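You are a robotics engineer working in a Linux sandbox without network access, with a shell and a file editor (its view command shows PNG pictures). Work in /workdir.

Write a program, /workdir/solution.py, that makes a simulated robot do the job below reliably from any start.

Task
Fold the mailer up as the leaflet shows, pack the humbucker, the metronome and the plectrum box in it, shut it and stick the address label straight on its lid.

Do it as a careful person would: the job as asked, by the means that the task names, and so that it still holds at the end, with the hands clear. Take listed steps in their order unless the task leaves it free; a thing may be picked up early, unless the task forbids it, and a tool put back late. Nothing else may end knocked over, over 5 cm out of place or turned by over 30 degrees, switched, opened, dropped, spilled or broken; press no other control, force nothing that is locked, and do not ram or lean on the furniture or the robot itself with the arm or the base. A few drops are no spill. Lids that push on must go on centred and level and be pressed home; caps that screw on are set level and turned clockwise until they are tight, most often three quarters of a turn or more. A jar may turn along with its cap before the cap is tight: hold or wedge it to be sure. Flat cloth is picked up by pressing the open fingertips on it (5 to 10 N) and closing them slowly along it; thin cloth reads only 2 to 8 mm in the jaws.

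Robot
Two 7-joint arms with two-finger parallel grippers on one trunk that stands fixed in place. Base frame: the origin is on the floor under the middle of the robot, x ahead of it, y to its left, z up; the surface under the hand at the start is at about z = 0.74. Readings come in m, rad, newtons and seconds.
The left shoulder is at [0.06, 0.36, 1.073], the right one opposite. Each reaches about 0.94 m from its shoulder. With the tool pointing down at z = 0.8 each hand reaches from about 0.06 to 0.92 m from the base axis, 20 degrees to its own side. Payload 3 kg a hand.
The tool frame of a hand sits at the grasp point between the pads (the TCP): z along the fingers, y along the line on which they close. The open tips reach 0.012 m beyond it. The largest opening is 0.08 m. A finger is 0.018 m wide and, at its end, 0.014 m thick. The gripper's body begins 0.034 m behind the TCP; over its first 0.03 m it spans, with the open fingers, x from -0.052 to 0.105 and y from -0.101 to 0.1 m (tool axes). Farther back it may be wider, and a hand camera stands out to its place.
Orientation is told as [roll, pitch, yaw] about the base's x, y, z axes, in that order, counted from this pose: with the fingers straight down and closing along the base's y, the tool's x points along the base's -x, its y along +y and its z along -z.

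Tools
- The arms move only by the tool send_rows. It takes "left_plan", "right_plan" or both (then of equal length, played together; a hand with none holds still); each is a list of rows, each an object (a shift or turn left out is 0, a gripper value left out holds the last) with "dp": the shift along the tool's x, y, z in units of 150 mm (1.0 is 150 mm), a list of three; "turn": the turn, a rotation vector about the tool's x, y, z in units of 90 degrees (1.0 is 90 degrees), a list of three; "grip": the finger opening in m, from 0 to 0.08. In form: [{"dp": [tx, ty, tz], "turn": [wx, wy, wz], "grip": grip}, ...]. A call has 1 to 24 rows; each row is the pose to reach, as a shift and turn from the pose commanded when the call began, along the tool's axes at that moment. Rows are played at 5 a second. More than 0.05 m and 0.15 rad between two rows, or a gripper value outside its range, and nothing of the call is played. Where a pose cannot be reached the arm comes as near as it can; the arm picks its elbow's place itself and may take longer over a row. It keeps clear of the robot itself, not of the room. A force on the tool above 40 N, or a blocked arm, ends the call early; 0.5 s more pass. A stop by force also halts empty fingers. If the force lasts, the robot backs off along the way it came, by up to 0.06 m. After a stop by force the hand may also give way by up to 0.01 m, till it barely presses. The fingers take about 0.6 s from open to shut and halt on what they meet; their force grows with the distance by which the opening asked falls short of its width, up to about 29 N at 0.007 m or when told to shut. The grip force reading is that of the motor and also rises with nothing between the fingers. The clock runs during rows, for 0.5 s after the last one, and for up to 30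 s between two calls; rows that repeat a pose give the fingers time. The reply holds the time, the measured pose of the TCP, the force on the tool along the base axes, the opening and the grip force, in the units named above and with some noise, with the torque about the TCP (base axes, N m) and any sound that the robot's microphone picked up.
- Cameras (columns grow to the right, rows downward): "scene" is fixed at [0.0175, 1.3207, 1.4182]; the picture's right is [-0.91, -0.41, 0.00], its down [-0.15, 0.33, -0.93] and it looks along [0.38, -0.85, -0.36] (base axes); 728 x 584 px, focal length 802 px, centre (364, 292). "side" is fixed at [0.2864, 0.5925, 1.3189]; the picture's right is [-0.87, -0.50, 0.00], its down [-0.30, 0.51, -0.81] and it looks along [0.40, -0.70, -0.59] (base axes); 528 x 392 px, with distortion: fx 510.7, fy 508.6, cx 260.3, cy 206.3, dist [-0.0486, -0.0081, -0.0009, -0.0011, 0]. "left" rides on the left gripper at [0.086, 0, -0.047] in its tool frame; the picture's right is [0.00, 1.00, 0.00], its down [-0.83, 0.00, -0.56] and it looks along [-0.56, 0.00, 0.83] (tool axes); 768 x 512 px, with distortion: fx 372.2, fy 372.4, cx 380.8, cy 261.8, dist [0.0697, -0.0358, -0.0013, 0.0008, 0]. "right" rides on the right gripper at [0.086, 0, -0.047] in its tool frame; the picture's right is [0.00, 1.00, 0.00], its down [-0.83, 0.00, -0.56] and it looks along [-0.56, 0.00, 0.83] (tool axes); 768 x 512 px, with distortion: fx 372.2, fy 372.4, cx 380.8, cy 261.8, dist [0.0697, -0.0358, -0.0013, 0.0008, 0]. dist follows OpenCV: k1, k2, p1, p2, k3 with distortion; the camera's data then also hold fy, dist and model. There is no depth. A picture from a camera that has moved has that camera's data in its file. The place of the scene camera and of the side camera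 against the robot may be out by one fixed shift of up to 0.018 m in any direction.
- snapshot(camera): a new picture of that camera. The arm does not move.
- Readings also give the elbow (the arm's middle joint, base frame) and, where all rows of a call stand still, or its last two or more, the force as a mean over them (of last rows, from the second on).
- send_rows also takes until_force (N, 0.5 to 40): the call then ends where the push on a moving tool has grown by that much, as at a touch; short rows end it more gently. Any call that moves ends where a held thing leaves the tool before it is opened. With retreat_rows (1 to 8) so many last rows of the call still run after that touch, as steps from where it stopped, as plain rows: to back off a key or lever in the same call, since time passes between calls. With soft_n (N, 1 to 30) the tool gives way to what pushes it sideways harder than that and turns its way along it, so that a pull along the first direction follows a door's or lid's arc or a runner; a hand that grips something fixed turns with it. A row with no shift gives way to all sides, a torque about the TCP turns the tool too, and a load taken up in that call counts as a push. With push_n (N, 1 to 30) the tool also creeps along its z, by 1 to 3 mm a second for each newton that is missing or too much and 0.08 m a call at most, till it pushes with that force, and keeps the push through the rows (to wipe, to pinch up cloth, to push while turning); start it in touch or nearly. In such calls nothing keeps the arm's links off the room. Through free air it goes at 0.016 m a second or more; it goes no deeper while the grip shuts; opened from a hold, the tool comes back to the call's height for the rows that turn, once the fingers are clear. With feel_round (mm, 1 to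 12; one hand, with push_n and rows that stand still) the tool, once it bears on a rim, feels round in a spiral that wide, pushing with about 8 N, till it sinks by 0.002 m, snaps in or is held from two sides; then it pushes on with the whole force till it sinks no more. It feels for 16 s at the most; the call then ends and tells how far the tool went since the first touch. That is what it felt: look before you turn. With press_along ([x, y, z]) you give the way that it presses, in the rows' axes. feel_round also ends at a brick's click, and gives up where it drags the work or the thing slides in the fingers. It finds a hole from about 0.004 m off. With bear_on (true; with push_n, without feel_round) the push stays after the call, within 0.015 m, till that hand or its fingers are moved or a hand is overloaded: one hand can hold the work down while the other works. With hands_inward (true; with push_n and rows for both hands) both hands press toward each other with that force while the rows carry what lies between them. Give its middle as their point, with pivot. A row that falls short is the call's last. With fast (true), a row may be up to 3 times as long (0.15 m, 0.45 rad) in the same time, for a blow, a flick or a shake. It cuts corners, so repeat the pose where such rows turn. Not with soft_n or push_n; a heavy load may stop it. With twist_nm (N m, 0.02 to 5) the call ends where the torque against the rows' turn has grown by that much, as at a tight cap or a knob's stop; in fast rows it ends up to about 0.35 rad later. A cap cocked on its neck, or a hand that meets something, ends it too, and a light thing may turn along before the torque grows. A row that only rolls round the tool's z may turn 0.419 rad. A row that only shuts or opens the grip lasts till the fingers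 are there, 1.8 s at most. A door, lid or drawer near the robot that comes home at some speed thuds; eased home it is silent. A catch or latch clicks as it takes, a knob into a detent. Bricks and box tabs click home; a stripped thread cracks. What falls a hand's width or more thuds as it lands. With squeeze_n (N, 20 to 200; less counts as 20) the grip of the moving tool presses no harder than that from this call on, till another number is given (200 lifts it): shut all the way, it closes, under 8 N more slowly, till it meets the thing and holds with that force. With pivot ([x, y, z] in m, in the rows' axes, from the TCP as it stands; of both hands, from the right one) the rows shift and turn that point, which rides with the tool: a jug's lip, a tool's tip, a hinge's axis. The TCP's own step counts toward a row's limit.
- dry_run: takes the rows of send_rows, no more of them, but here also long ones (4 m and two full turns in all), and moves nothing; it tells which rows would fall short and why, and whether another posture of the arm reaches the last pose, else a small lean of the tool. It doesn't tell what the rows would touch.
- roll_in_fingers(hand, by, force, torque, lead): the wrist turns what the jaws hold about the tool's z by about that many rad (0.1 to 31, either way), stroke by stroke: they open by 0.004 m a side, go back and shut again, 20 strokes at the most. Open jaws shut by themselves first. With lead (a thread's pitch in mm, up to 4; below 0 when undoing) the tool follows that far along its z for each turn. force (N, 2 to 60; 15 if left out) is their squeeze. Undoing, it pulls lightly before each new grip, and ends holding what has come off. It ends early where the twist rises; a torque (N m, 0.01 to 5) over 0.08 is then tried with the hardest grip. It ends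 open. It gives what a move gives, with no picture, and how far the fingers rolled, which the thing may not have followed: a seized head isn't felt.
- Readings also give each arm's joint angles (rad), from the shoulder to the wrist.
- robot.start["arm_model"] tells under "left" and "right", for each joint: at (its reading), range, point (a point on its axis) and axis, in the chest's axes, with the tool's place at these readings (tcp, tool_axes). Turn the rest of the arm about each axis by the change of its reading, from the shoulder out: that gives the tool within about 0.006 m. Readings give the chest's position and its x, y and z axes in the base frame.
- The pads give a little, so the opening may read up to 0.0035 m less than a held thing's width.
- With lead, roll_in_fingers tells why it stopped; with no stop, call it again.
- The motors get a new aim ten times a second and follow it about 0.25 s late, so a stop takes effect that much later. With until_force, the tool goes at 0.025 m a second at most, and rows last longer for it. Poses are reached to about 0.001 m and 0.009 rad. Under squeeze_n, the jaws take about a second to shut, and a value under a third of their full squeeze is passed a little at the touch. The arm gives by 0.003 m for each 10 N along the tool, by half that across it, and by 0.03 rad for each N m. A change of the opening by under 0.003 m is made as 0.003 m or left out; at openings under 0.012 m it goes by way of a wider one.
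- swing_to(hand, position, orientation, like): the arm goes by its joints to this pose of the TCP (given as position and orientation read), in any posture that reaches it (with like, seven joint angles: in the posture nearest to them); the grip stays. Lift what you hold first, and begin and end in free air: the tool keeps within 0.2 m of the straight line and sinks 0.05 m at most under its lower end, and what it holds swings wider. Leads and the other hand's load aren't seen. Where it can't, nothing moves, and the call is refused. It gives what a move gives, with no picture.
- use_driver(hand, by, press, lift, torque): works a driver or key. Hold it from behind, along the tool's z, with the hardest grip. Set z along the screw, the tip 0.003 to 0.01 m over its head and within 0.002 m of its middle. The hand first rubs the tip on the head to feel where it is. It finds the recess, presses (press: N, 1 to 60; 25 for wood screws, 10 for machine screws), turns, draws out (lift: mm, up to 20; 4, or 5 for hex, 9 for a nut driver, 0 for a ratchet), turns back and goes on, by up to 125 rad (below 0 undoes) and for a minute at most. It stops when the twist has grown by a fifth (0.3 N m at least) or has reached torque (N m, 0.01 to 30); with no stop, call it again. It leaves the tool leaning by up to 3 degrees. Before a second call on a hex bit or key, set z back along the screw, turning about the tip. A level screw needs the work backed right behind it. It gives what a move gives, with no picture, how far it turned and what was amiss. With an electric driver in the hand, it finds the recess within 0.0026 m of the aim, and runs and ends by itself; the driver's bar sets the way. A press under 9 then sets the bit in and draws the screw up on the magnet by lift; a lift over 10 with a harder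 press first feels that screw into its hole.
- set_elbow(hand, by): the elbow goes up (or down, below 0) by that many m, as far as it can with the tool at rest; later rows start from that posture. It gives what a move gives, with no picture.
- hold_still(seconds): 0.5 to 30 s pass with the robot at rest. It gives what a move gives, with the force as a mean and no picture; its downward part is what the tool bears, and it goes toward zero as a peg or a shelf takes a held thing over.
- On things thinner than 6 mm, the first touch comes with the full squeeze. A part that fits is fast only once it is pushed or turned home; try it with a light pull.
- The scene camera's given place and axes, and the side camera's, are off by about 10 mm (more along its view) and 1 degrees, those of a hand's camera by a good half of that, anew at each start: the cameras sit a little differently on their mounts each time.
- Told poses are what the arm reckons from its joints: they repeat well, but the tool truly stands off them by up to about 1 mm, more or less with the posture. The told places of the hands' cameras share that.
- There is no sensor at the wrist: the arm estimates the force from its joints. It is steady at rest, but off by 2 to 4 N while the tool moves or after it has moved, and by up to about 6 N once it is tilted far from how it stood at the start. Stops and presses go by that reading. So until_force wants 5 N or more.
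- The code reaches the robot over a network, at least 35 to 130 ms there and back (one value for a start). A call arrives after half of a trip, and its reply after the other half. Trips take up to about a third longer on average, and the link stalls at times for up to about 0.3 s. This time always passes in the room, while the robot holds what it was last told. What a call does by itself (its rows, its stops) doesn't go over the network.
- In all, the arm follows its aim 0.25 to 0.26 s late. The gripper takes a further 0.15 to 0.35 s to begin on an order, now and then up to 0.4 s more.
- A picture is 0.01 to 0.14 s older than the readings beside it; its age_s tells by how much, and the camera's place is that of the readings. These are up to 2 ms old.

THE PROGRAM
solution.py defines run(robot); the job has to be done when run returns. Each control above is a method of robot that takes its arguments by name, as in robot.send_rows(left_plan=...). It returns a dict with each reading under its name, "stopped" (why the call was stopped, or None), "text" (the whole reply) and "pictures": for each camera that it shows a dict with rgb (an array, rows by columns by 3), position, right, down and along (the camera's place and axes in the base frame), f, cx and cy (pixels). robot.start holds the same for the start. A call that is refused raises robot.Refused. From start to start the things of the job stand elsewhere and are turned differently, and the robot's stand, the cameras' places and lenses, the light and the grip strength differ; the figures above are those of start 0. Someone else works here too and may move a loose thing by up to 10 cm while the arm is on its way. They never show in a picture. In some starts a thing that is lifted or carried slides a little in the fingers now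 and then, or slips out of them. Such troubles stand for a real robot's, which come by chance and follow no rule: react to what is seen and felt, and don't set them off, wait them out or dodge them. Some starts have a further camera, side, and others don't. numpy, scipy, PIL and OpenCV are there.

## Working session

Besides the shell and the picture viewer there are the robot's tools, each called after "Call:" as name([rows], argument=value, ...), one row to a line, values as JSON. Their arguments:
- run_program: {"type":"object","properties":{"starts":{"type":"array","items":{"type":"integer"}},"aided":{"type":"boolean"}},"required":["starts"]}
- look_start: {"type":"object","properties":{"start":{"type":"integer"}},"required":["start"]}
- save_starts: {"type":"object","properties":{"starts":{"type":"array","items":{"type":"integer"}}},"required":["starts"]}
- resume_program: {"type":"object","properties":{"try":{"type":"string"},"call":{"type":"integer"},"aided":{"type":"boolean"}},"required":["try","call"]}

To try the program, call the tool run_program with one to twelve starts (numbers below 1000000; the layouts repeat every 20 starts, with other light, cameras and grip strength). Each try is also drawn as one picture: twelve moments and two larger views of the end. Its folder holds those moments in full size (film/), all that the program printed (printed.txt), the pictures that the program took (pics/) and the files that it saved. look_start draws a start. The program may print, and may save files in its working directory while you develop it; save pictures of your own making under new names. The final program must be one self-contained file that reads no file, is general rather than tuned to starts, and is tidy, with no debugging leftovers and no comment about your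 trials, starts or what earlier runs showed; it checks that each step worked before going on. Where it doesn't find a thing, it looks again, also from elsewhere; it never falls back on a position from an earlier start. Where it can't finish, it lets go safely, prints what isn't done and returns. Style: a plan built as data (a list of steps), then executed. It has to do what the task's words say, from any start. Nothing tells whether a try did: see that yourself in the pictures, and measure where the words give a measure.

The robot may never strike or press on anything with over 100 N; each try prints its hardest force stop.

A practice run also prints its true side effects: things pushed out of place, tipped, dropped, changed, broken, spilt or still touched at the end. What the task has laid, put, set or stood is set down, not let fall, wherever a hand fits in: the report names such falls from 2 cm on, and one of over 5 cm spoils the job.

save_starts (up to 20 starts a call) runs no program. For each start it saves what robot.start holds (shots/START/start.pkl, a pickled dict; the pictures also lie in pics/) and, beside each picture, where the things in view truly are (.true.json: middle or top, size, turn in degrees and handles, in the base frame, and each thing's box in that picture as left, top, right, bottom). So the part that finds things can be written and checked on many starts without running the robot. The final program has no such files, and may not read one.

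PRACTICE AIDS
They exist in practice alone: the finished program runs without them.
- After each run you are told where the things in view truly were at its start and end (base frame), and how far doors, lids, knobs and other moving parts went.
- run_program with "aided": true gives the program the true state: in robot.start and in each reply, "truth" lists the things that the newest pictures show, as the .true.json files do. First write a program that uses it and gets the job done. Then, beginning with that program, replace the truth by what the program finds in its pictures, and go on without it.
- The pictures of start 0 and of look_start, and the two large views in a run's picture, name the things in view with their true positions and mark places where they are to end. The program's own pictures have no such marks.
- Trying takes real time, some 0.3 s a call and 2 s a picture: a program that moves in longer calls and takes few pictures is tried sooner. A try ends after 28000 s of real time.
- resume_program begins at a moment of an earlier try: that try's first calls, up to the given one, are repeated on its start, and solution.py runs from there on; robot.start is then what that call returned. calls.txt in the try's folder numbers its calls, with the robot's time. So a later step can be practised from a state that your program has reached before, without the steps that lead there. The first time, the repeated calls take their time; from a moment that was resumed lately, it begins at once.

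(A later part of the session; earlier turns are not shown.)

```bash
cd /workdir && cat src/c_model.py src/d_eyes.py src/e_job.py
```

```text
# ---------------------------------------------------------------- the things of the job

CARD = 2.8                      # thickness of the card
HINGE = CARD / 2                # height of the creases in the flat blank
TOP = 55.6                      # height of the folded box
# For each item: its size, the colour that tells it, how far that colour spreads round its
# middle, and the block that shows against the table (the humbucker's sides mirror the table).
Item = namedtuple("Item", "length width height colour mark shown")
ITEMS = {
    "humbucker": Item(84, 38, 20, "silver", (36, 8), (68.5, 37, 17, 18)),
    "metronome": Item(64, 40, 18, "green", (8, 8), (62.5, 39, 0, 16)),
    "plectrum box": Item(50, 38, 18, "red", (42, 30), (50, 38, 0, 17)),
}
LABEL = (80, 60)
FEEDER_TOP = 76.0


def oblong(u0, u1, v0, v1):
    return [(u0, v0), (u1, v0), (u1, v1), (u0, v1)]


def prism(outline, z0, z1):
    return np.array([(u, v, z) for z in (z0, z1) for u, v in outline], float)


def mailer_panels():
    """For each panel of the blank: its parent, a point on its crease, the crease's axis, its corners."""
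    tuck = [(82, 204.1)] + [tuple((60, 228.3) + 22 * unit(a)) for a in range(0, 91, 15)]
    ear = [(95, 55), (138, 55), (142.2, 59), (142.2, 86.9), (117.5, 101.3), (95, 102.6)]
    wing = [(87, 106), (97, 110), (107, 116.5), (117.5, 128), (124.5, 139), (130, 150), (130, 182.2), (87, 197.5)]
    panels = {
        "floor": (None, (0, 51.5), (-1, 0), oblong(-98.3, 98.3, -51.5, 51.5)),
        "front wall": ("floor", (0, -51.5), (-1, 0), oblong(-95, 95, -104.5, -51.5)),
        "back wall": ("floor", (0, 51.5), (1, 0), oblong(-95, 95, 51.5, 104.4)),
        "lid": ("back wall", (0, 104.4), (1, 0), oblong(-87, 87, 104.4, 204.1)),
        "tuck flap": ("lid", (0, 204.1), (1, 0), tuck + [(-u, v) for u, v in tuck]),
    }
    for side, hand in zip((-1, 1), HANDS):
        for name, parent, crease, outline in (
                ("front ear", "front wall", 95, [(u, -v) for u, v in ear]),
                ("back ear", "back wall", 95, ear),
                ("lid wing", "lid", 87, wing),
                ("outer wall", "floor", 98.3, oblong(98.3, 151.1, -52.8, 52.8)),
                ("wall top", hand + " outer wall", 151.1, oblong(151.1, 158, -48.7, 48.7)),
                ("inner wall", hand + " wall top", 158, [(158, -48.7), (209, -45.4), (209, 45.4), (158, 48.7)])):
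            panels[f"{hand} {name}"] = (parent, (side * crease, 0), (0, -side), [(side * u, v) for u, v in outline])
    return {name: (parent, vec(*point, HINGE), vec(*axis, 0), prism(outline, 0, CARD))
            for name, (parent, point, axis, outline) in panels.items()}


PANELS = mailer_panels()
SPRINGY = ("floor", "front wall", "back wall", "lid", "tuck flap", "left lid wing", "right lid wing")


def folded(angles):
    """The mailer's panels as solids in its own frame, with its creases at these angles."""
    moves, solids = {None: (np.eye(3), np.zeros(3))}, []
    for name, (parent, point, axis, corners) in PANELS.items():
        R, shift = moves[parent]
        Q = turn(axis, angles.get(name, 0))
        R, shift = moves[name] = R @ Q, shift + R @ (point - Q @ point)
        solids.append(corners @ R.T + shift)
    return solids


def block(length, width, z0, z1):
    return prism(oblong(-length / 2, length / 2, -width / 2, width / 2), z0, z1)


def morph(mask, operation, size):
    return cv2.morphologyEx(np.uint8(mask), operation, np.ones((size, size), np.uint8)) > 0


def fringe(solids, margin, z=0, count=40):
    """Points at height z round the solids' footprint, that far outside it (inside, below 0)."""
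    canvas = np.zeros((800, 800), np.uint8)
    for solid in solids:
        cv2.fillConvexPoly(canvas, cv2.convexHull(np.int32(solid[:, :2] + 400.5)), 1)
    canvas = np.uint8(morph(canvas, cv2.MORPH_CLOSE, 7))
    disc = cv2.getStructuringElement(cv2.MORPH_ELLIPSE, (2 * abs(margin) + 1,) * 2)
    canvas = (cv2.dilate if margin > 0 else cv2.erode)(canvas, disc)
    line = max(cv2.findContours(canvas, cv2.RETR_EXTERNAL, cv2.CHAIN_APPROX_NONE)[0], key=len)[:, 0] - 400
    return np.insert(line[np.linspace(0, len(line), count, endpoint=False).astype(int)] * 1.0, 2, z, 1)


def placed(points, x, y, yaw):
    return points @ spin(yaw).T + (x, y, TABLE_Z)


def mailer_at(place, angles):
    return [placed(solid, *place) for solid in folded(angles)]


FEEDER = prism(oblong(-62, 62, -8, 112), 0, FEEDER_TOP)           # in the frame of the label that it holds out
HAND = fringe([block(64, 202, 0, 0), prism(oblong(-52, 105, -20, 20), 0, 0)], 1, count=60)   # seen from above


# ---------------------------------------------------------------- seeing

MOUNT_SLACK = (8, 8, 12, 1, 1, 1)     # how far a camera's place and turn may be off


def warmth(rgb):
    """The picture's red against blue, red against green, and brightness."""
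    red, green, blue = cv2.split(cv2.GaussianBlur(rgb.astype(np.float32), (0, 0), 0.8) + 8)
    return np.log(red / blue), np.log(red / green), (red + green + blue) / 3


class Camera:
    """What is known of a hand's camera: the table's colour in it, and how its mount is off."""

    def __init__(self, picture):
        hue, flush, level = warmth(picture["rgb"])
        table = (level > 45) & (hue < np.quantile(hue[level > 45], 0.25))
        self.hue, self.flush = np.median(hue[table]), np.median(flush[table])
        self.error = np.zeros(len(MOUNT_SLACK))


class View:
    """A picture, with its pixels sorted by colour."""

    def __init__(self, camera, picture, opening):
        self.camera, self.picture = camera, picture
        self.place = vec(*picture["position"]) * 1000
        self.axes = np.array([picture[axis] for axis in ("right", "down", "along")], float).T
        self.rgb = cv2.GaussianBlur(picture["rgb"].astype(np.float32), (0, 0), 0.8)
        hue, flush, level = warmth(picture["rgb"])
        hue, flush = hue - camera.hue, flush - camera.flush
        level = level / np.median(level[(hue < 0.2) & (level > 45)].tolist() or 100)
        table, red = (hue < 0.2) & (level > 0.36) & (level < 1.55), flush > 0.75
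        card = (hue > 0.7) & ~red
        grey = ~(table | card | red)
        green = np.uint8(grey & (level > 0.7) & (flush - 0.55 * hue < -0.05))
        green = cv2.dilate(cv2.erode(green, np.ones((3, 3), np.uint8)), np.ones((17, 17), np.uint8)) > 0
        white = grey & (level > 1.3)
        mailer = card | morph(card, cv2.MORPH_DILATE, 13) & morph(table, cv2.MORPH_DILATE, 13) & ~table & (level < 0.7)
        colours = {"table": table, "card": card, "mailer": mailer, "not mailer": ~mailer, "ground": table | card, "thing": grey | red,
                   "red": red, "green": green, "not green": ~green, "silver": grey & (level > 0.8) & ~green,
                   "dark": grey & (level < 0.9), "white": white, "not white": ~white}
        clear = self.without_fingers(opening)
        self.colours = {name: (mask & clear).astype(np.float32) for name, mask in colours.items()}
        self.colours["seen"] = clear.astype(np.float32)

    def without_fingers(self, opening):
        mask = np.ones(self.rgb.shape[:2], np.uint8)
        lens = vec(86, 0, -47)
        axes = np.array([(0, 1, 0), (-0.83, 0, -0.56), (-0.56, 0, 0.83)])
        for side in (-1, 1):
            finger = [(x, side * (opening / 2 + y), z) for x in (-11, 12)
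                      for y, z in ((-2, 13), (15, 13), (-2, -8), (8, -25), (27, -25))]
            pixels = self.project(self.place + (finger - lens) @ axes.T @ self.axes.T)
            cv2.fillConvexPoly(mask, cv2.convexHull(pixels.astype(np.int32)), 0)
        return mask > 0

    def project(self, points):
        error, picture = self.camera.error, self.picture
        q = (points - self.place - self.axes @ error[:3]) @ (self.axes @ turn(error[3:]))
        depth = np.maximum(q[..., 2], 1)
        x, y = q[..., 0] / depth, q[..., 1] / depth
        k1, k2, p1, p2, k3 = picture.get("dist", (0,) * 5)
        r2 = np.minimum(x * x + y * y, 1.8)
        gain = 1 + r2 * (k1 + r2 * (k2 + r2 * k3))
        x, y = (x * gain + 2 * p1 * x * y + p2 * (r2 + 2 * x * x) * (r2 < 1.8),
                y * gain + 2 * p2 * x * y + p1 * (r2 + 2 * y * y) * (r2 < 1.8))
        pixels = np.stack([picture["f"] * x + picture["cx"], picture.get("fy", picture["f"]) * y + picture["cy"]], -1)
        return np.clip(pixels, -9000, 9000)

    def read(self, colour, points):
        """How much of that colour each of the points shows."""
        return sample(self.colours[colour], self.project(points))

    def cover(self, solids):
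        """How much more card than background the solids cover."""
        mask = np.zeros(self.rgb.shape[:2], np.uint8)
        for solid in solids:
            cv2.fillConvexPoly(mask, cv2.convexHull(np.int32(self.project(solid))), 1)
        card, table, seen = (cv2.mean(self.colours[name], mask)[0] for name in ("card", "table", "seen"))
        return cv2.countNonZero(mask) * (1.5 * card - 0.5 * table - 0.5 * seen)

    def outline(self, solids):
        """Points on the solids' silhouette, each as two corners, a share between them and a normal."""
        corners = self.project(np.vstack(solids)).astype(np.float32)
        ahead = (np.vstack(solids) - self.place) @ self.axes[:, 2] > 40
        covered, rows, first = np.zeros(self.rgb.shape[:2], np.uint8), [], 0
        for solid in solids:
            own = np.arange(first, first + len(solid))
            first += len(solid)
            if not ahead[own].all():
                continue
            hull = own[cv2.convexHull(corners[own], returnPoints=False)[:, 0]]
            cv2.fillConvexPoly(covered, np.int32(corners[hull] * 16), 1, shift=4)
            for a, b in zip(hull, np.roll(hull, -1)):
                dx, dy = corners[b] - corners[a]
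                length = math.hypot(dx, dy)
                count = min(int(length / 5), 60)
                rows += [(a, b, (i + 0.5) / count, dy / length, -dx / length) for i in range(count)]
        rows = np.array(rows).reshape(-1, 5)
        pixels = self.project(along(np.vstack(solids), rows))
        free = sample(covered, pixels[:, None] + rows[:, None, 3:] * [[2], [4]]).max(1, initial=0) == 0
        return rows[free & (sample(self.colours["seen"], pixels) > 0.5)]

    def edges(self, solids, inside, outside, reach):
        """The silhouette's points that have an edge between the two colours near, and those edges."""
        rows = self.outline(solids)
        start = self.project(along(np.vstack(solids), rows))
        offsets = np.arange(-reach - 3, reach + 4)
        line = start[:, None] + rows[:, None, 3:] * offsets[:, None]
        gate = sample(self.colours[inside], line)[:, :-6] * sample(self.colours[outside], line)[:, 6:] > 0.5
        shade = sample(self.rgb, line)
        slope = np.abs(shade[:, 2:] - shade[:, :-2]).sum(-1)
        best = (gate * slope[:, 2:-2] * (1 - 0.5 * np.abs(offsets[3:-3]) / reach)).argmax(1)
        near = best[:, None] + np.arange(1, 4)
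        weights = np.take_along_axis(slope, near, 1) ** 2 + 1e-6
        shift = (offsets[1:-1][near] * weights).sum(1) / weights.sum(1)
        found = gate.any(1)
        return rows[found], (start + rows[:, 3:] * shift[:, None])[found]


def sample(image, pixels):
    if not pixels.size:
        return np.zeros(pixels.shape[:-1] + image.shape[2:])
    grid = pixels.reshape(len(pixels), -1, 2).astype(np.float32)
    return cv2.remap(image, grid, None, cv2.INTER_LINEAR).reshape(pixels.shape[:-1] + image.shape[2:])


def along(corners, rows):
    a, b = corners[rows[:, 0].astype(int)], corners[rows[:, 1].astype(int)]
    return a + (b - a) * rows[:, 2:3]


def scores(views, probes, places):
    """For each place (x, y, yaw) of a thing, how well the probes show their colours.

    A probe is a colour and the points, in the thing's own frame, that should have it.
    """
    score = np.ones(len(places))
    for yaw in np.unique(places[:, 2]):
        chosen = places[:, 2] == yaw
        for colour, points in probes:
            points = placed(points, 0, 0, yaw) + places[chosen, None] * (1, 1, 0)
            pixels = [view.project(points) for view in views]
            hits, seen = (sum(sample(view.colours[name], p) for view, p in zip(views, pixels))
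                          for name in (colour, "seen"))
            score[chosen] *= ((hits + 0.003) / (seen + 0.01)).mean(1)
    return score


def grid(centre, reach, step):
    axes = [c + s * np.arange(-int(r / s), int(r / s) + 1) for c, r, s in zip(centre, reach, step)]
    return np.stack(np.meshgrid(*axes), -1).reshape(-1, 3).astype(float)


def locate(views, probes, centre, reach, step):
    """The best place within reach of centre, and its score: search coarsely, then round the best few."""
    places, step = grid(centre, reach, step), vec(*step)
    for count in (20, 3):
        best = places[np.argsort(-scores(views, probes, places))[:count]]
        step = step / 2.5
        places = np.vstack([grid(place, step * 1.5, step) for place in best])
    score = scores(views, probes, places)
    return places[score.argmax()], score.max()


def fit(views, shape, guess, slack, inside, outside="table", reaches=(9, 6, 4, 3, 3)):
    """Adjust the values that shape turns into solids until their silhouette lies on the pictures' edges.

    Gives the values and the share of the silhouette that lies on an edge.
    """
    values = guess = vec(*guess)
    for reach in reaches:
        solids = shape(values)
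        matches = [view.edges(solids, inside, outside, reach) for view in views]

        def gaps(values):
            corners = np.vstack(shape(values))
            return np.concatenate([((view.project(along(corners, rows)) - edges) * rows[:, 3:]).sum(1)
                                   for view, (rows, edges) in zip(views, matches)])

        def misfit(values):
            gap = gaps(values)
            return np.append(0.3 * gap / (1 + (3 * gap / reach) ** 2) ** 0.375, (values - guess) / slack)

        values = least_squares(misfit, values, x_scale=slack, max_nfev=12).x
    solids = shape(values)
    return values, np.sum(np.abs(gaps(values)) < 2) / max(sum(len(view.outline(solids)) for view in views), 1)


def find_mailer(views, centre, reach, angles):
    solids = folded(angles)
    faces = np.vstack([solid.mean(0) + 0.7 * (solid[::3] - solid.mean(0)) for solid in solids])
    probes = [("card", fringe(solids, -10) if not angles else faces), ("not mailer", fringe(solids, 10))]
    return locate(views, probes, centre, reach, (18, 18, 9))[0]


def find_angles(views, place, angles, names):
    """The crease angles, with those named chosen anew from their whole range."""
    angles, tried = dict(angles), np.arange(0, 101, 4.0)
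    for name in names:
        cover = [sum(view.cover(mailer_at(place, {**angles, name: a})) for view in views) for a in tried]
        angles[name] = tried[np.argmax(cover - 4 * np.abs(tried - angles.get(name, 0)))]
    return angles


def fit_mailer(views, place, angles, names):
    """The mailer's place and the named crease angles near those given, and how well they fit."""
    values, share = fit(views, lambda values: mailer_at(values[:3], {**angles, **dict(zip(names, values[3:]))}),
                        (*place, *map(angles.get, names)), (8, 8, 3) + (4,) * len(names), "mailer", "not mailer",
                        (16, 10, 6, 4, 3))
    return values[:3], {**angles, **dict(zip(names, values[3:]))}, share


def calibrate(views, cameras, place):
    """Find how the cameras are off from their pictures of the flat blank. Gives its place and the fit."""
    def shape(values):
        for camera, error in zip(cameras, values[3:].reshape(2, -1)):
            camera.error = error
        return mailer_at(values[:3], {})

    values, share = fit(views, shape, (*place, *np.zeros(12)), (20, 20, 10) + MOUNT_SLACK * 2, "card", "table",
                        (24, 16, 10, 6, 4, 3))
    return values[:3], share


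def lies_at(views, name, place):
    """Whether something of the item's size lies close to that place."""
    return locate(views, [("thing", fringe([block(*ITEMS[name].shown)], -8, 19, 16))], place, (10, 10, 0), (5, 5, 5))[1] > 0.5


def find_item(views, name, centre, reach):
    """The item's place if it shows within reach of centre, else None."""
    item = ITEMS[name]
    solid = block(*item.shown)
    probes = [("thing", fringe([solid], -4, 16, 16)), ("ground", fringe([solid], 14, 10, 16)),
              (item.colour, block(*item.mark, 17, 17)[:4])]
    if item.colour != "green":
        probes.append(("not green", fringe([solid], -12, 17, 12)))
    place, score = locate(views, probes, (*centre, 0), (*reach, 89), (10, 10, 20))
    place, share = max((fit(views, lambda place: [placed(solid, *place)], place + (0, 0, yaw), (15, 15, 25),
                            "thing", "ground") for yaw in (0, 90)), key=lambda result: result[1])
    return place if score > 0.5 and share > 0.55 else None


def find_label(views, centre, reach, z, behind=()):
    """The place of the label lying at height z if it shows within reach of centre, else None."""
    solid = block(*LABEL, z - 0.2, z)
    probes = [("white", fringe([solid], -4, z, 16)), ("not white", fringe([solid], 10, z, 16)), *behind]
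    place, score = locate(views, probes, centre, reach, (10, 10, 15))
    place, share = fit(views, lambda place: [placed(solid, *place)], place, (15, 15, 25), "white", "not white")
    return place if score > 0.45 and share > 0.55 else None


def find_edge(views):
    """How far ahead the table begins. Only cameras above the table see its edge without its side."""
    x, y = np.meshgrid(np.arange(150, 560, 0.5), np.arange(-420, 420, 10.0))
    points = np.stack([x, y, np.full_like(x, TABLE_Z)], -1)
    starts = []
    for view in views:
        table, other = view.read("table", points) > 0.5, view.read("seen", points) - view.read("ground", points) > 0.5
        for on, off in zip(table, other):
            i = np.argmax(np.convolve(on, np.ones(30))[29:] == 30)
            if i > 20 and off[i - 20:i - 4].all() and x[0, i] < view.place[0] - 20:
                starts.append(x[0, i])
    if len(starts) < 10:
        raise Trouble("the table's edge is not in sight")
    starts = vec(*starts)
    near = np.abs(starts[:, None] - starts) < 4
    return np.median(starts[near[near.sum(1).argmax()]])


# ---------------------------------------------------------------- the state of the job

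class Room:
    """A map of how far each spot of the bench is from anything in the way."""

    CELL = 4
    SPOTS = np.insert(np.mgrid[100:1000:CELL, -700:700:CELL], 2, TABLE_Z, 0).transpose(1, 2, 0).astype(float)

    def __init__(self, blocked):
        self.blocked = blocked
        outside, inside = (cv2.distanceTransform(np.uint8(mask), cv2.DIST_L2, 5) for mask in (~blocked, blocked))
        self.distance = np.minimum(outside - inside, 250) * self.CELL

    @classmethod
    def cells(cls, points):
        return (points - cls.SPOTS[0, 0])[..., 1::-1] / cls.CELL

    @classmethod
    def under(cls, solids):
        mask = np.zeros(cls.SPOTS.shape[:2], np.uint8)
        for solid in solids:
            cv2.fillConvexPoly(mask, cv2.convexHull(np.int32(cls.cells(solid) + 0.5)), 1)
        return mask > 0

    def with_(self, solids):
        return Room(self.blocked | self.under(solids))

    def crowding(self, points, places, margin):
        """For each place of a shape, how deep its points come into the margin round what is in the way."""
        x, y, yaw = vec(*places).T[..., None]
        spots = (points[:, 0] + 1j * points[:, 1]) * np.exp(1j * np.radians(yaw)) + x + 1j * y
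        spots = np.dstack([spots.real, spots.imag, 0 * spots.real])
        return np.maximum(margin - sample(self.distance, self.cells(spots)), 0).max(1)


class Job:
    """The robot and what it knows of the bench."""

    def __init__(self, robot):
        self.arms = Arms(robot)
        self.cameras = {}
        self.place, self.angles = None, {}      # of the mailer
        self.items, self.label = {}, None       # where they were last seen
        self.edge, self.sites = None, {}
        self.room = self.bulky = None           # all that is in the way, and the bulky part of it
        self.locked, self.labelled = set(), False       # the creases that tabs hold

    def box(self, side=1):
        return Frame(*self.place, side)

    def view(self, hand):
        picture = self.arms.call("snapshot", camera=hand)["pictures"][hand]
        if hand not in self.cameras:
            self.cameras[hand] = Camera(picture)
        return View(self.cameras[hand], picture, self.arms.opening(hand))

    def views_from(self, poses):
        for hand, pose in poses.items():
            self.arms.travel(hand, pose)
        self.arms.wait(0.5)
        return [self.view(hand) for hand in poses]

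    def look(self, *changed):
        """Find the mailer from both ends: as expected, with other angles at the creases changed, or moved."""
        views, changed = [], [name for name in changed if name not in self.locked]
        self.angles = {**dict.fromkeys(changed, 0), **self.angles}
        loose = [name for name in self.angles if name in SPRINGY or name in changed]
        for ahead, height, enough in ((0, 230, 0.8), (-70, 300, 0.77), (60, 340, 0.68)):
            ends = [Frame(*self.place[:2], -90, side) for side in (-1, 1)]
            views += self.views_from({end.hand: station(end, ahead, height) for end in ends})
            fits = [fit_mailer(views, self.place, self.angles, loose)]
            if fits[0][2] < 0.86:
                for place in (fits[0][0], find_mailer(views, self.place, (126, 126, 45), self.angles)):
                    fits.append(fit_mailer(views, place, find_angles(views, place, self.angles, changed), loose))
            place, angles, share = max(fits, key=lambda fit: fit[2])
            if share > enough:
                self.place, self.angles = place, angles
                return
        raise Trouble("the mailer does not look as it should")

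    def back_off(self):
        """Let go gently and take both hands up and away, as far as each will go."""
        arms = self.arms
        for hand in HANDS:
            with suppress(Trouble):
                arms.sync(hand)
                pose = arms.aim[hand]
                back = pose._replace(p=pose.p - 60 * pose.R[:, 2])
                arms.go(hand, raised(pose, 3)._replace(grip=arms.opening(hand) + 45))
                arms.go(hand, raised(back, 10), raised(back, max(1000 - back.p[2], 10)), step=15)
        for side in (-1, 1, -1):
            with suppress(Trouble):
                arms.swing(robot_frame(side).hand, robot_frame(side).at((240, 480, 290), -90, grip=80))


def station(end, ahead=0, height=230):
    """Where a hand waits and looks, beside its end of the mailer."""
    pose = end.at((200, ahead, height), 0, grip=80)
    pose.p[0] = max(pose.p[0], 450)
    return pose
```

```bash
cd /workdir && cat src/f_bench.py
```

```text
# ---------------------------------------------------------------- making room and laying out the blank

# Views of the bench: fingertips, bearing of the camera, lean and its bearing, in the robot's frame.
SURVEY = [((200, 430, 330), -90, 18, 90), ((230, 560, 300), -160, 0, 0), ((170, 450, 190), -50, 0, 0),
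          ((170, 520, 260), 0, 0, 0), ((190, 560, 290), 70, 0, 0)]
SECOND_SURVEY = [((330, 560, 330), -90, 10, 90), ((130, 600, 300), -60, 0, 0),
                 ((300, 450, 290), 0, 20, 180), ((260, 640, 290), 40, 0, 0)]
OVERHANG = 75                   # the floor's middle lies this far in from the edge while the lid is levered up
SKIM = 1.8                      # height of fingertips that catch the flat blank's edge and stay off the table
MIDDLE = vec(0, 36, 0)          # the blank turns about this point
BLANK = fringe(folded({}), 1, count=90)

# For each stage: where the mailer best stands, and the oblongs round it that it and the hands sweep
# at the height of the items and at the height of the bulky things.
Site = namedtuple("Site", "x y low high")
END_LOW = [(-352, 105, -62, 10), (-292, 105, 10, 55), (-300, -100, 55, 110), (-312, -115, 110, 146), (-186, -125, 146, 183)]
END_HIGH = [(-365, 212, -110, 60), (-230, 200, -165, -110), (-312, -100, 60, 148), (-240, -125, 148, 225)]
SITES = {
    "front": Site(None, 40, [(-212, 212, -105, 105), (-130, 205, 105, 270)], [(-316, 212, -105, 105), (-130, 233, 105, 280)]),
    "left": Site(510, 10, END_LOW + [(105, 212, -62, 62)], END_HIGH),
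    "right": Site(510, 120, *([(-u1, -u0, v0, v1) for u0, u1, v0, v1 in areas] for areas in (END_LOW, END_HIGH))),
    "packing": Site(510, 60, [(-105, 105, -55, 55)], [(-260, 260, -110, 130), (-230, 230, 130, 185)]),
}


def patches(areas):
    return [prism(oblong(*area), 0, 0) for area in areas]


def carpet(length, width):
    """Points all over an oblong."""
    return np.insert(np.mgrid[-0.5:0.5:7j, -0.5:0.5:7j].reshape(2, -1).T * (length, width), 2, 0, 1)


def item_at(name, place, margin=0):
    return placed(block(ITEMS[name].length + 2 * margin, ITEMS[name].width + 2 * margin, 0, 0), *place)


def survey(job):
    """Look round, set the cameras right by the blank, and find everything."""
    views = []
    for poses in (SURVEY, SECOND_SURVEY):
        for pose in poses:
            views += job.views_from({robot_frame(side).hand: robot_frame(side).at(*pose, grip=80) for side in (-1, 1)})
        place = find_mailer(views[:2] + views[-4:-2], (520, -30, 0), (240, 250, 180), {})
        job.place, share = calibrate(views, [job.cameras[hand] for hand in HANDS], place)
        job.items = {name: find_item(views[::2], name, (560, 200), (320, 260)) for name in ITEMS}
        job.label = find_feeder(views[1::2], (520, -360, -90), (260, 200, 90))
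        if share > 0.5 and job.label is not None and all(place is not None for place in job.items.values()):
            break
    else:
        raise Trouble("not everything of the job is in sight")
    job.edge = find_edge(views)
    map_bench(job, views)


def map_bench(job, views):
    """Note what is in the way, and choose the sites."""
    clear, seen = (sum(view.read(colour, Room.SPOTS) for view in views) for colour in ("table", "seen"))
    loose = Room.under(mailer_at(job.place, {}) + [item_at(name, place, 16) for name, place in job.items.items()])
    free = morph(loose, cv2.MORPH_DILATE, 5)
    free |= (clear > 0.55 * seen + 0.1) | (Room.SPOTS[..., 0] < job.edge + 12)
    taken = ~free | Room.under([placed(FEEDER, *job.label)])
    job.room = Room(morph(taken, cv2.MORPH_CLOSE, 15))
    job.bulky = Room(morph(morph(taken, cv2.MORPH_CLOSE, 3), cv2.MORPH_OPEN, 9))
    for name, site in SITES.items():
        best = vec(site.x or job.edge + OVERHANG, site.y, -90)
        places = grid(best, (55 if site.x else 0, 70, 0), (5, 5, 1))
        places = places[places[:, 0] > job.edge + 68]
        low, high = (fringe(patches(areas), 1, count=140) for areas in (site.low, site.high))
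        cost = 2 * job.room.crowding(low, places, 5) + 6 * job.bulky.crowding(high, places, 10)
        job.sites[name] = places[np.argmin(cost + np.linalg.norm(places - best, axis=1))]


def find_feeder(views, centre, reach):
    """The place of the label that the feeder holds out."""
    return find_label(views, centre, reach, FEEDER_TOP, [("dark", vec((-30, 50, 75), (0, 70, 75), (30, 50, 75)))])


def routes(job, goal):
    """Ways of the blank to goal, the least crowded first: it is shifted, turned and shifted again."""
    start, end = (vec(*placed(MIDDLE, *place)[:2], place[2]) for place in (job.place, goal))
    angle = wrap(end[2] - start[2])
    ways = []
    for angle in [angle] + [angle - math.copysign(360, angle)] * int(abs(angle) > 130):
        for via in [start, end, *grid((max(job.edge + 180, 480), 0, 0), (60, 100, 0), (20, 20, 1))]:
            stops = vec(start, (*via[:2], start[2]), (*via[:2], start[2] + angle), (*end[:2], start[2] + angle))
            lengths = np.linalg.norm(np.diff(stops, axis=0) * (1, 1, 3), axis=1)
            way = np.vstack([np.linspace(a, b, math.ceil(length / 14) + 1)[1:] for a, b, length in zip(stops, stops[1:], lengths)])
            way = vec(*[(*placed(-MIDDLE, *place)[:2], place[2]) for place in way])
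            cramped = max(430 - via[0], job.edge + 130 - via[0], 0) * abs(angle) / 4
            ways.append((np.sum(job.room.crowding(BLANK, way, 25) ** 2) + lengths.sum() + cramped, way))
    return [way for _, way in sorted(ways, key=lambda way: way[0])]


def cage(place, corner, headings, z, gap):
    """Poses with the fingertips, all but shut, in two opposite corners between an ear and a side wall.

    The signs in corner tell which of them the right hand takes.
    """
    poses = {}
    for side, hand in zip((-1, 1), HANDS):
        c, s = np.abs(unit(side * headings[hand] - 90 - place[2]))
        tip = side * vec(*corner) * (142.2 + 16.5 * c + 9 * s + gap, 52.8 + 9 * c + 16.5 * s + gap)
        x, y, _ = Frame(*place).point(*tip, 0)
        poses[hand] = robot_frame(side).at((-side * y, x, z), headings[hand] - 90, grip=5)
    return poses


def cage_reach(job, way, corner, heading, margin):
    """For each hand, how many places of the way it can follow with that heading."""
    poses = [cage(place, corner, dict.fromkeys(HANDS, heading), 0, 6) for place in way]
    left, right = (vec(*[pose[hand].p[:2] for pose in poses]) for hand in HANDS)
    counts = {}
    for side, hand, tips in zip((-1, 1), HANDS, (left, right)):
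        x, y = (tips * (1, side) - SHOULDER[:2]).T
        fits = (left - right)[:, 1] > 50
        inset = tips[:, 0] - job.edge       # a tip that has left the table must not run into its edge
        fits &= (np.minimum.accumulate(inset) > -6) | (inset < -19) | (np.diff(inset, prepend=inset[0]) <= 0)
        fits &= (np.hypot(x, y) > 295) & (x > 170) & (np.degrees(np.arctan2(y, x)) - heading < 106)
        fits &= job.bulky.crowding(HAND, np.insert(tips, 2, 180 + side * heading, 1), margin) == 0
        counts[hand] = np.append(fits, False).argmin()
    return counts


def next_leg(job, goal):
    """The hold that takes the blank farthest on its way, and that part of the way."""
    ways, legs = routes(job, goal)[:10], []
    for margin, way in itertools.product((4, -2, -8), ways):
        way = [job.place, *way]
        for corner in ((1, -1), (1, 1), (-1, 1), (-1, -1)):
            reach = {heading: cage_reach(job, way, corner, heading, margin) for heading in (0, 90, -90, 45, -45)}
            count = min(max(counts[hand] for counts in reach.values()) for hand in HANDS)
            headings = {hand: next(heading for heading in reach if reach[heading][hand] >= count) for hand in HANDS}
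            legs.append((corner, headings, way[:count]))
        if any(len(leg[2]) >= min(4, len(way)) for leg in legs):
            break
    return max(legs, key=lambda leg: len(leg[2]))


def lay_out_blank(job):
    """Move the flat blank between two fingertips until it lies square at the table's edge."""
    arms = job.arms

    def move(*stages, **options):
        poses = [cage(place, corner, headings, z, gap) for place, z, gap in stages]
        arms.both({hand: [pose[hand] for pose in poses] for hand in HANDS}, **options)

    job.look()
    goal = job.sites["front"]
    for _ in range(10):
        if blank_is_laid_out(job):
            return
        corner, headings, way = next_leg(job, goal)
        if len(way) < 2:
            raise Trouble("there is no room for the hands at the blank")
        move((way[0], 90, 6), (way[0], 10, 6), (way[0], 3.5, 6), step=45)
        move((way[0], SKIM, 6), step=0.8)
        move(*[(place, SKIM, 0.8) for place in way], step=14, until_force=16)
        job.place = reached = min(way, key=lambda place: sum(
            np.linalg.norm(pose.p - arms.aim[hand].p) for hand, pose in cage(place, corner, headings, SKIM, 0.8).items()))
        move(*[(reached, SKIM, 6)] * 3, (reached, 12, 6), (reached, 120, 6))
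        job.look()
        if np.allclose(reached[:2], goal[:2]):
            lag = reached - job.place
            goal = job.sites["front"] + np.clip((*lag[:2], wrap(lag[2])), -4, 4)


def blank_is_laid_out(job):
    x, y, yaw = job.place - job.sites["front"]
    return abs(x) < 3.5 and abs(y) < 8 and abs(wrap(yaw)) < 2.2


def over(place, z, shift=0, grip=None):
    """The left hand over an item, to close across it, with the fingertips at z.

    Close to the shoulder the hand can only point down when it is low, so higher up it keeps farther out.
    """
    pose = Frame(*place).at((0, 0, z), 180, x=-shift, grip=grip)
    out = pose.p[:2] - SHOULDER[:2] * (1, -1)
    pose.p[:2] += out * max(np.interp(z, (36, 80), (0, 300)) / np.linalg.norm(out) - 1, 0)
    return pose


def in_reach(places):
    """Which of these places the left hand can stand over."""
    return (np.linalg.norm(places[:, :2] * (1, -1) - SHOULDER[:2], axis=1) > 320) & (np.abs(places[:, 2] + 30) < 110)


def hand_room(job):
    """What the left hand's body has to keep clear of while it handles the items."""
    return job.bulky.with_([placed(solid, *job.sites["packing"]) for solid in patches([(-135, 135, 35, 100), (-100, 100, -55, 55)])])


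def present_room(job):
    return hand_room(job) if job.locked else job.bulky


def grasps(place):
    """The item's place, named with each turn that the wrist can take it in."""
    x, y, yaw = place
    return vec(*[(x, y, angle) for angle in (yaw % 180 - 180, yaw % 180) if -150 < angle < 82] or [(x, y, yaw % 180)])


def grasp(room, place):
    places = grasps(place)
    return places[np.argmin(room.crowding(HAND, places + (0, 0, 180), 15) + np.abs(places[:, 2] + 30) / 50)]


def sight(job, name):
    """Find an item from straight above. Where it is no longer there, look round for it."""
    room, left = present_room(job), robot_frame(-1)
    for _ in range(3):
        place = grasp(room, job.items[name])
        x, y, _ = place
        stances = [over(place, 170, grip=80), left.at((max(y, 150), min(x, 700), 300), -40, grip=80),
                   left.at((220, 520, 330), -90, grip=80), left.at((300, 520, 300), 20, grip=80)]
        for stance, reach in zip(stances, (130, 130, 320, 320)):
            found = find_item(job.views_from({"left": stance}), name, (x, y), (reach, reach))
            if found is not None:
                break
        else:
            break
        job.items[name] = grasp(room, found)
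        if stance is stances[0] and np.hypot(*(found - place)[:2]) < 40:
            return
    if found is None:
        raise Trouble(f"the {name} is not in sight")


def draw_clear(job, name):
    """Take an item by its ends and slide it to where the hand fits across it."""
    arms, item, place, room = job.arms, ITEMS[name], job.items[name], present_room(job)
    turned, shifts = grasp(room, place + (0, 0, 90)), grid((0, 0, 0), (90, 90, 0), (10, 10, 1))
    others = [item_at(other, job.items[other]) for other in ITEMS if other != name] + mailer_at(job.place, job.angles)
    cost = sum(room.crowding(HAND, stand + shifts + (0, 0, 180), 12) for stand in (place, turned))
    cost += job.room.with_(others).crowding(carpet(item.length, item.width + 40), place + shifts, 4)
    cost += 50 * ~in_reach((place + shifts) * (1, 1, 0))
    shift = shifts[np.argmin(10 * cost + np.linalg.norm(shifts, axis=1))]
    arms.travel("left", over(turned, 170, grip=80))
    arms.go("left", over(turned, 80), over(turned, 36), step=45)
    if not arms.go("left", over(turned, 11), step=3, until_force=8):
        arms.grip("left", 0)
        arms.go("left", over(turned, 14), over(turned + shift, 14), over(turned + shift, 11.5), step=10)
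        arms.grip("left", arms.opening("left") + 14)
        job.items[name] = place + shift


def pick(job, name, shift):
    """Take an item by its long sides, shift from its middle towards the camera, and lift it a little.

    Where there is little room for the hand straight above, it stands aside and the fingers sweep the item under it.
    """
    arms, width, asides = job.arms, ITEMS[name].width, np.arange(-12, 13, 2)
    for attempt in range(5):
        rise(arms)
        sight(job, name)
        stands = job.items[name] + np.outer(asides, (*unit(job.items[name][2] + 90), 0))
        crowding = job.bulky.crowding(HAND, stands + (0, 0, 180), 6)
        best = np.argmin(crowding + np.abs(asides) / 4)
        if crowding[best] > 4 and attempt < 2:
            draw_clear(job, name)
            continue
        place = stands[best]
        arms.go("left", over(place, 80, shift, width + 22 + 2 * abs(asides[best])), over(place, 36, shift), step=45)
        if not arms.go("left", over(place, 9, shift), step=3, until_force=8):
            arms.grip("left", 0)
            arms.go("left", over(place, 36, shift))
            job.items[name] = place
            if holds(job, name):
                return
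            arms.go("left", over(place, 10, shift))
        arms.grip("left", max(arms.opening("left"), width) + 14)
    raise Trouble(f"the {name} could not be picked up")


def rise(arms):
    """Take the left hand up from the items."""
    pose = arms.aim["left"]
    place, z = (*pose.p[:2], math.degrees(split(pose.R, "left")[3])), pose.p[2] - TIP - TABLE_Z
    if z < 160:
        arms.go("left", *[over(place, height) for height in (36, 80, 170) if height > z], step=45)


def low_way(job, start, goal, shift):
    """Poses that carry an item low from one place to another, by way of the spot that keeps the hand clearest."""
    lid = Room(Room.under([solid for solid in mailer_at(job.place, job.angles) if solid[:, 2].max() > TABLE_Z + 70]))

    def cost(via):
        places = np.vstack([np.linspace(start, via, 10), np.linspace(via, goal, 10)]) + (0, 0, 180)
        length = np.linalg.norm(np.diff(places, axis=0), axis=1).sum()
        return length + np.sum(job.bulky.crowding(HAND, places, 10) / 2 + lid.crowding(HAND, places, 18) ** 2
                               + job.bulky.crowding(carpet(70, 90), places, 15) ** 2)

    vias = grid((start + goal) / 2, (100, 100, 75), (20, 20, 25))
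    via = min([(start + goal) / 2, *vias[in_reach(vias)]], key=cost)
    return [over(place, 36, shift) for place in (start, via, goal)]


def carry(job, name, way):
    for pose in way:
        job.arms.go("left", pose)
        if not holds(job, name):
            raise Trouble(f"the {name} slipped out of the fingers")


def put_down(job, name, lifted):
    """Lower the held item from where it hangs a little over the table, and let go."""
    arms = job.arms
    arms.go("left", lifted, raised(lifted, -10))
    arms.go("left", raised(lifted, -27.5), step=3, until_force=8)
    arms.grip("left", ITEMS[name].width + 16)
    arms.go("left", raised(lifted, 24))


def holds(job, name):
    return abs(job.arms.opening("left") - ITEMS[name].width + 1) < 5


def hindrance(job, name, places):
    """How far an item at each of these places would be in the way, or hard to get at later."""
    item, sites = ITEMS[name], job.sites
    needed = [placed(solid, *sites[site]) for site in SITES for solid in patches(SITES[site].low)]
    needed += [solid for stop in routes(job, sites["front"])[0][::2] for solid in mailer_at(stop, {})]
    needed.append(np.vstack([placed(block(424, 110, 0, 0), *sites[site]) for site in ("front", "left")]))
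    return (Room(Room.under(needed)).crowding(carpet(item.length, item.width), places, 12)
            + hand_room(job).crowding(HAND, places + (0, 0, 180), 8))


def parking(job, name):
    """The best place for an item to wait."""
    item, place = ITEMS[name], job.items[name]
    places = grid((570, 290, -30), (260, 130, 95), (10, 10, 22.5))
    places = places[(places[:, 0] > job.edge + 60) & in_reach(places)]
    others = [item_at(other, job.items[other]) for other in ITEMS if other != name] + mailer_at(job.place, {})
    room = job.room.with_(others)
    cost = hindrance(job, name, places) + room.crowding(carpet(item.length, item.width), places, 10)
    cost += room.crowding(carpet(20, item.width + 50), places, 3)
    fingers = [placed(block(20, ITEMS[other].width + 50, 0, 0), *job.items[other]) for other in ITEMS if other != name]
    cost += Room(Room.under(fingers)).crowding(carpet(item.length, item.width), places, 6)
    return places[np.argmin(40 * cost + np.linalg.norm((places - place)[:, :2], axis=1) + np.maximum(places[:, 0] - 740, 0) * 2)]


def in_the_way(job, name):
    return hindrance(job, name, grasps(job.items[name])).min()


def room_is_made(job):
    return all(in_the_way(job, name) < 16 for name in ITEMS)


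def make_room(job):
    """Move the items that lie where the blank or the hands will go."""
    for name in sorted(ITEMS, key=lambda name: -job.items[name][0]):
        if in_the_way(job, name) > 6:
            pick(job, name, 0)
            goal = parking(job, name)
            carry(job, name, low_way(job, job.items[name], goal, 0)[1:])
            job.items[name] = goal
            put_down(job, name, over(goal, 36))
            sight(job, name)
```

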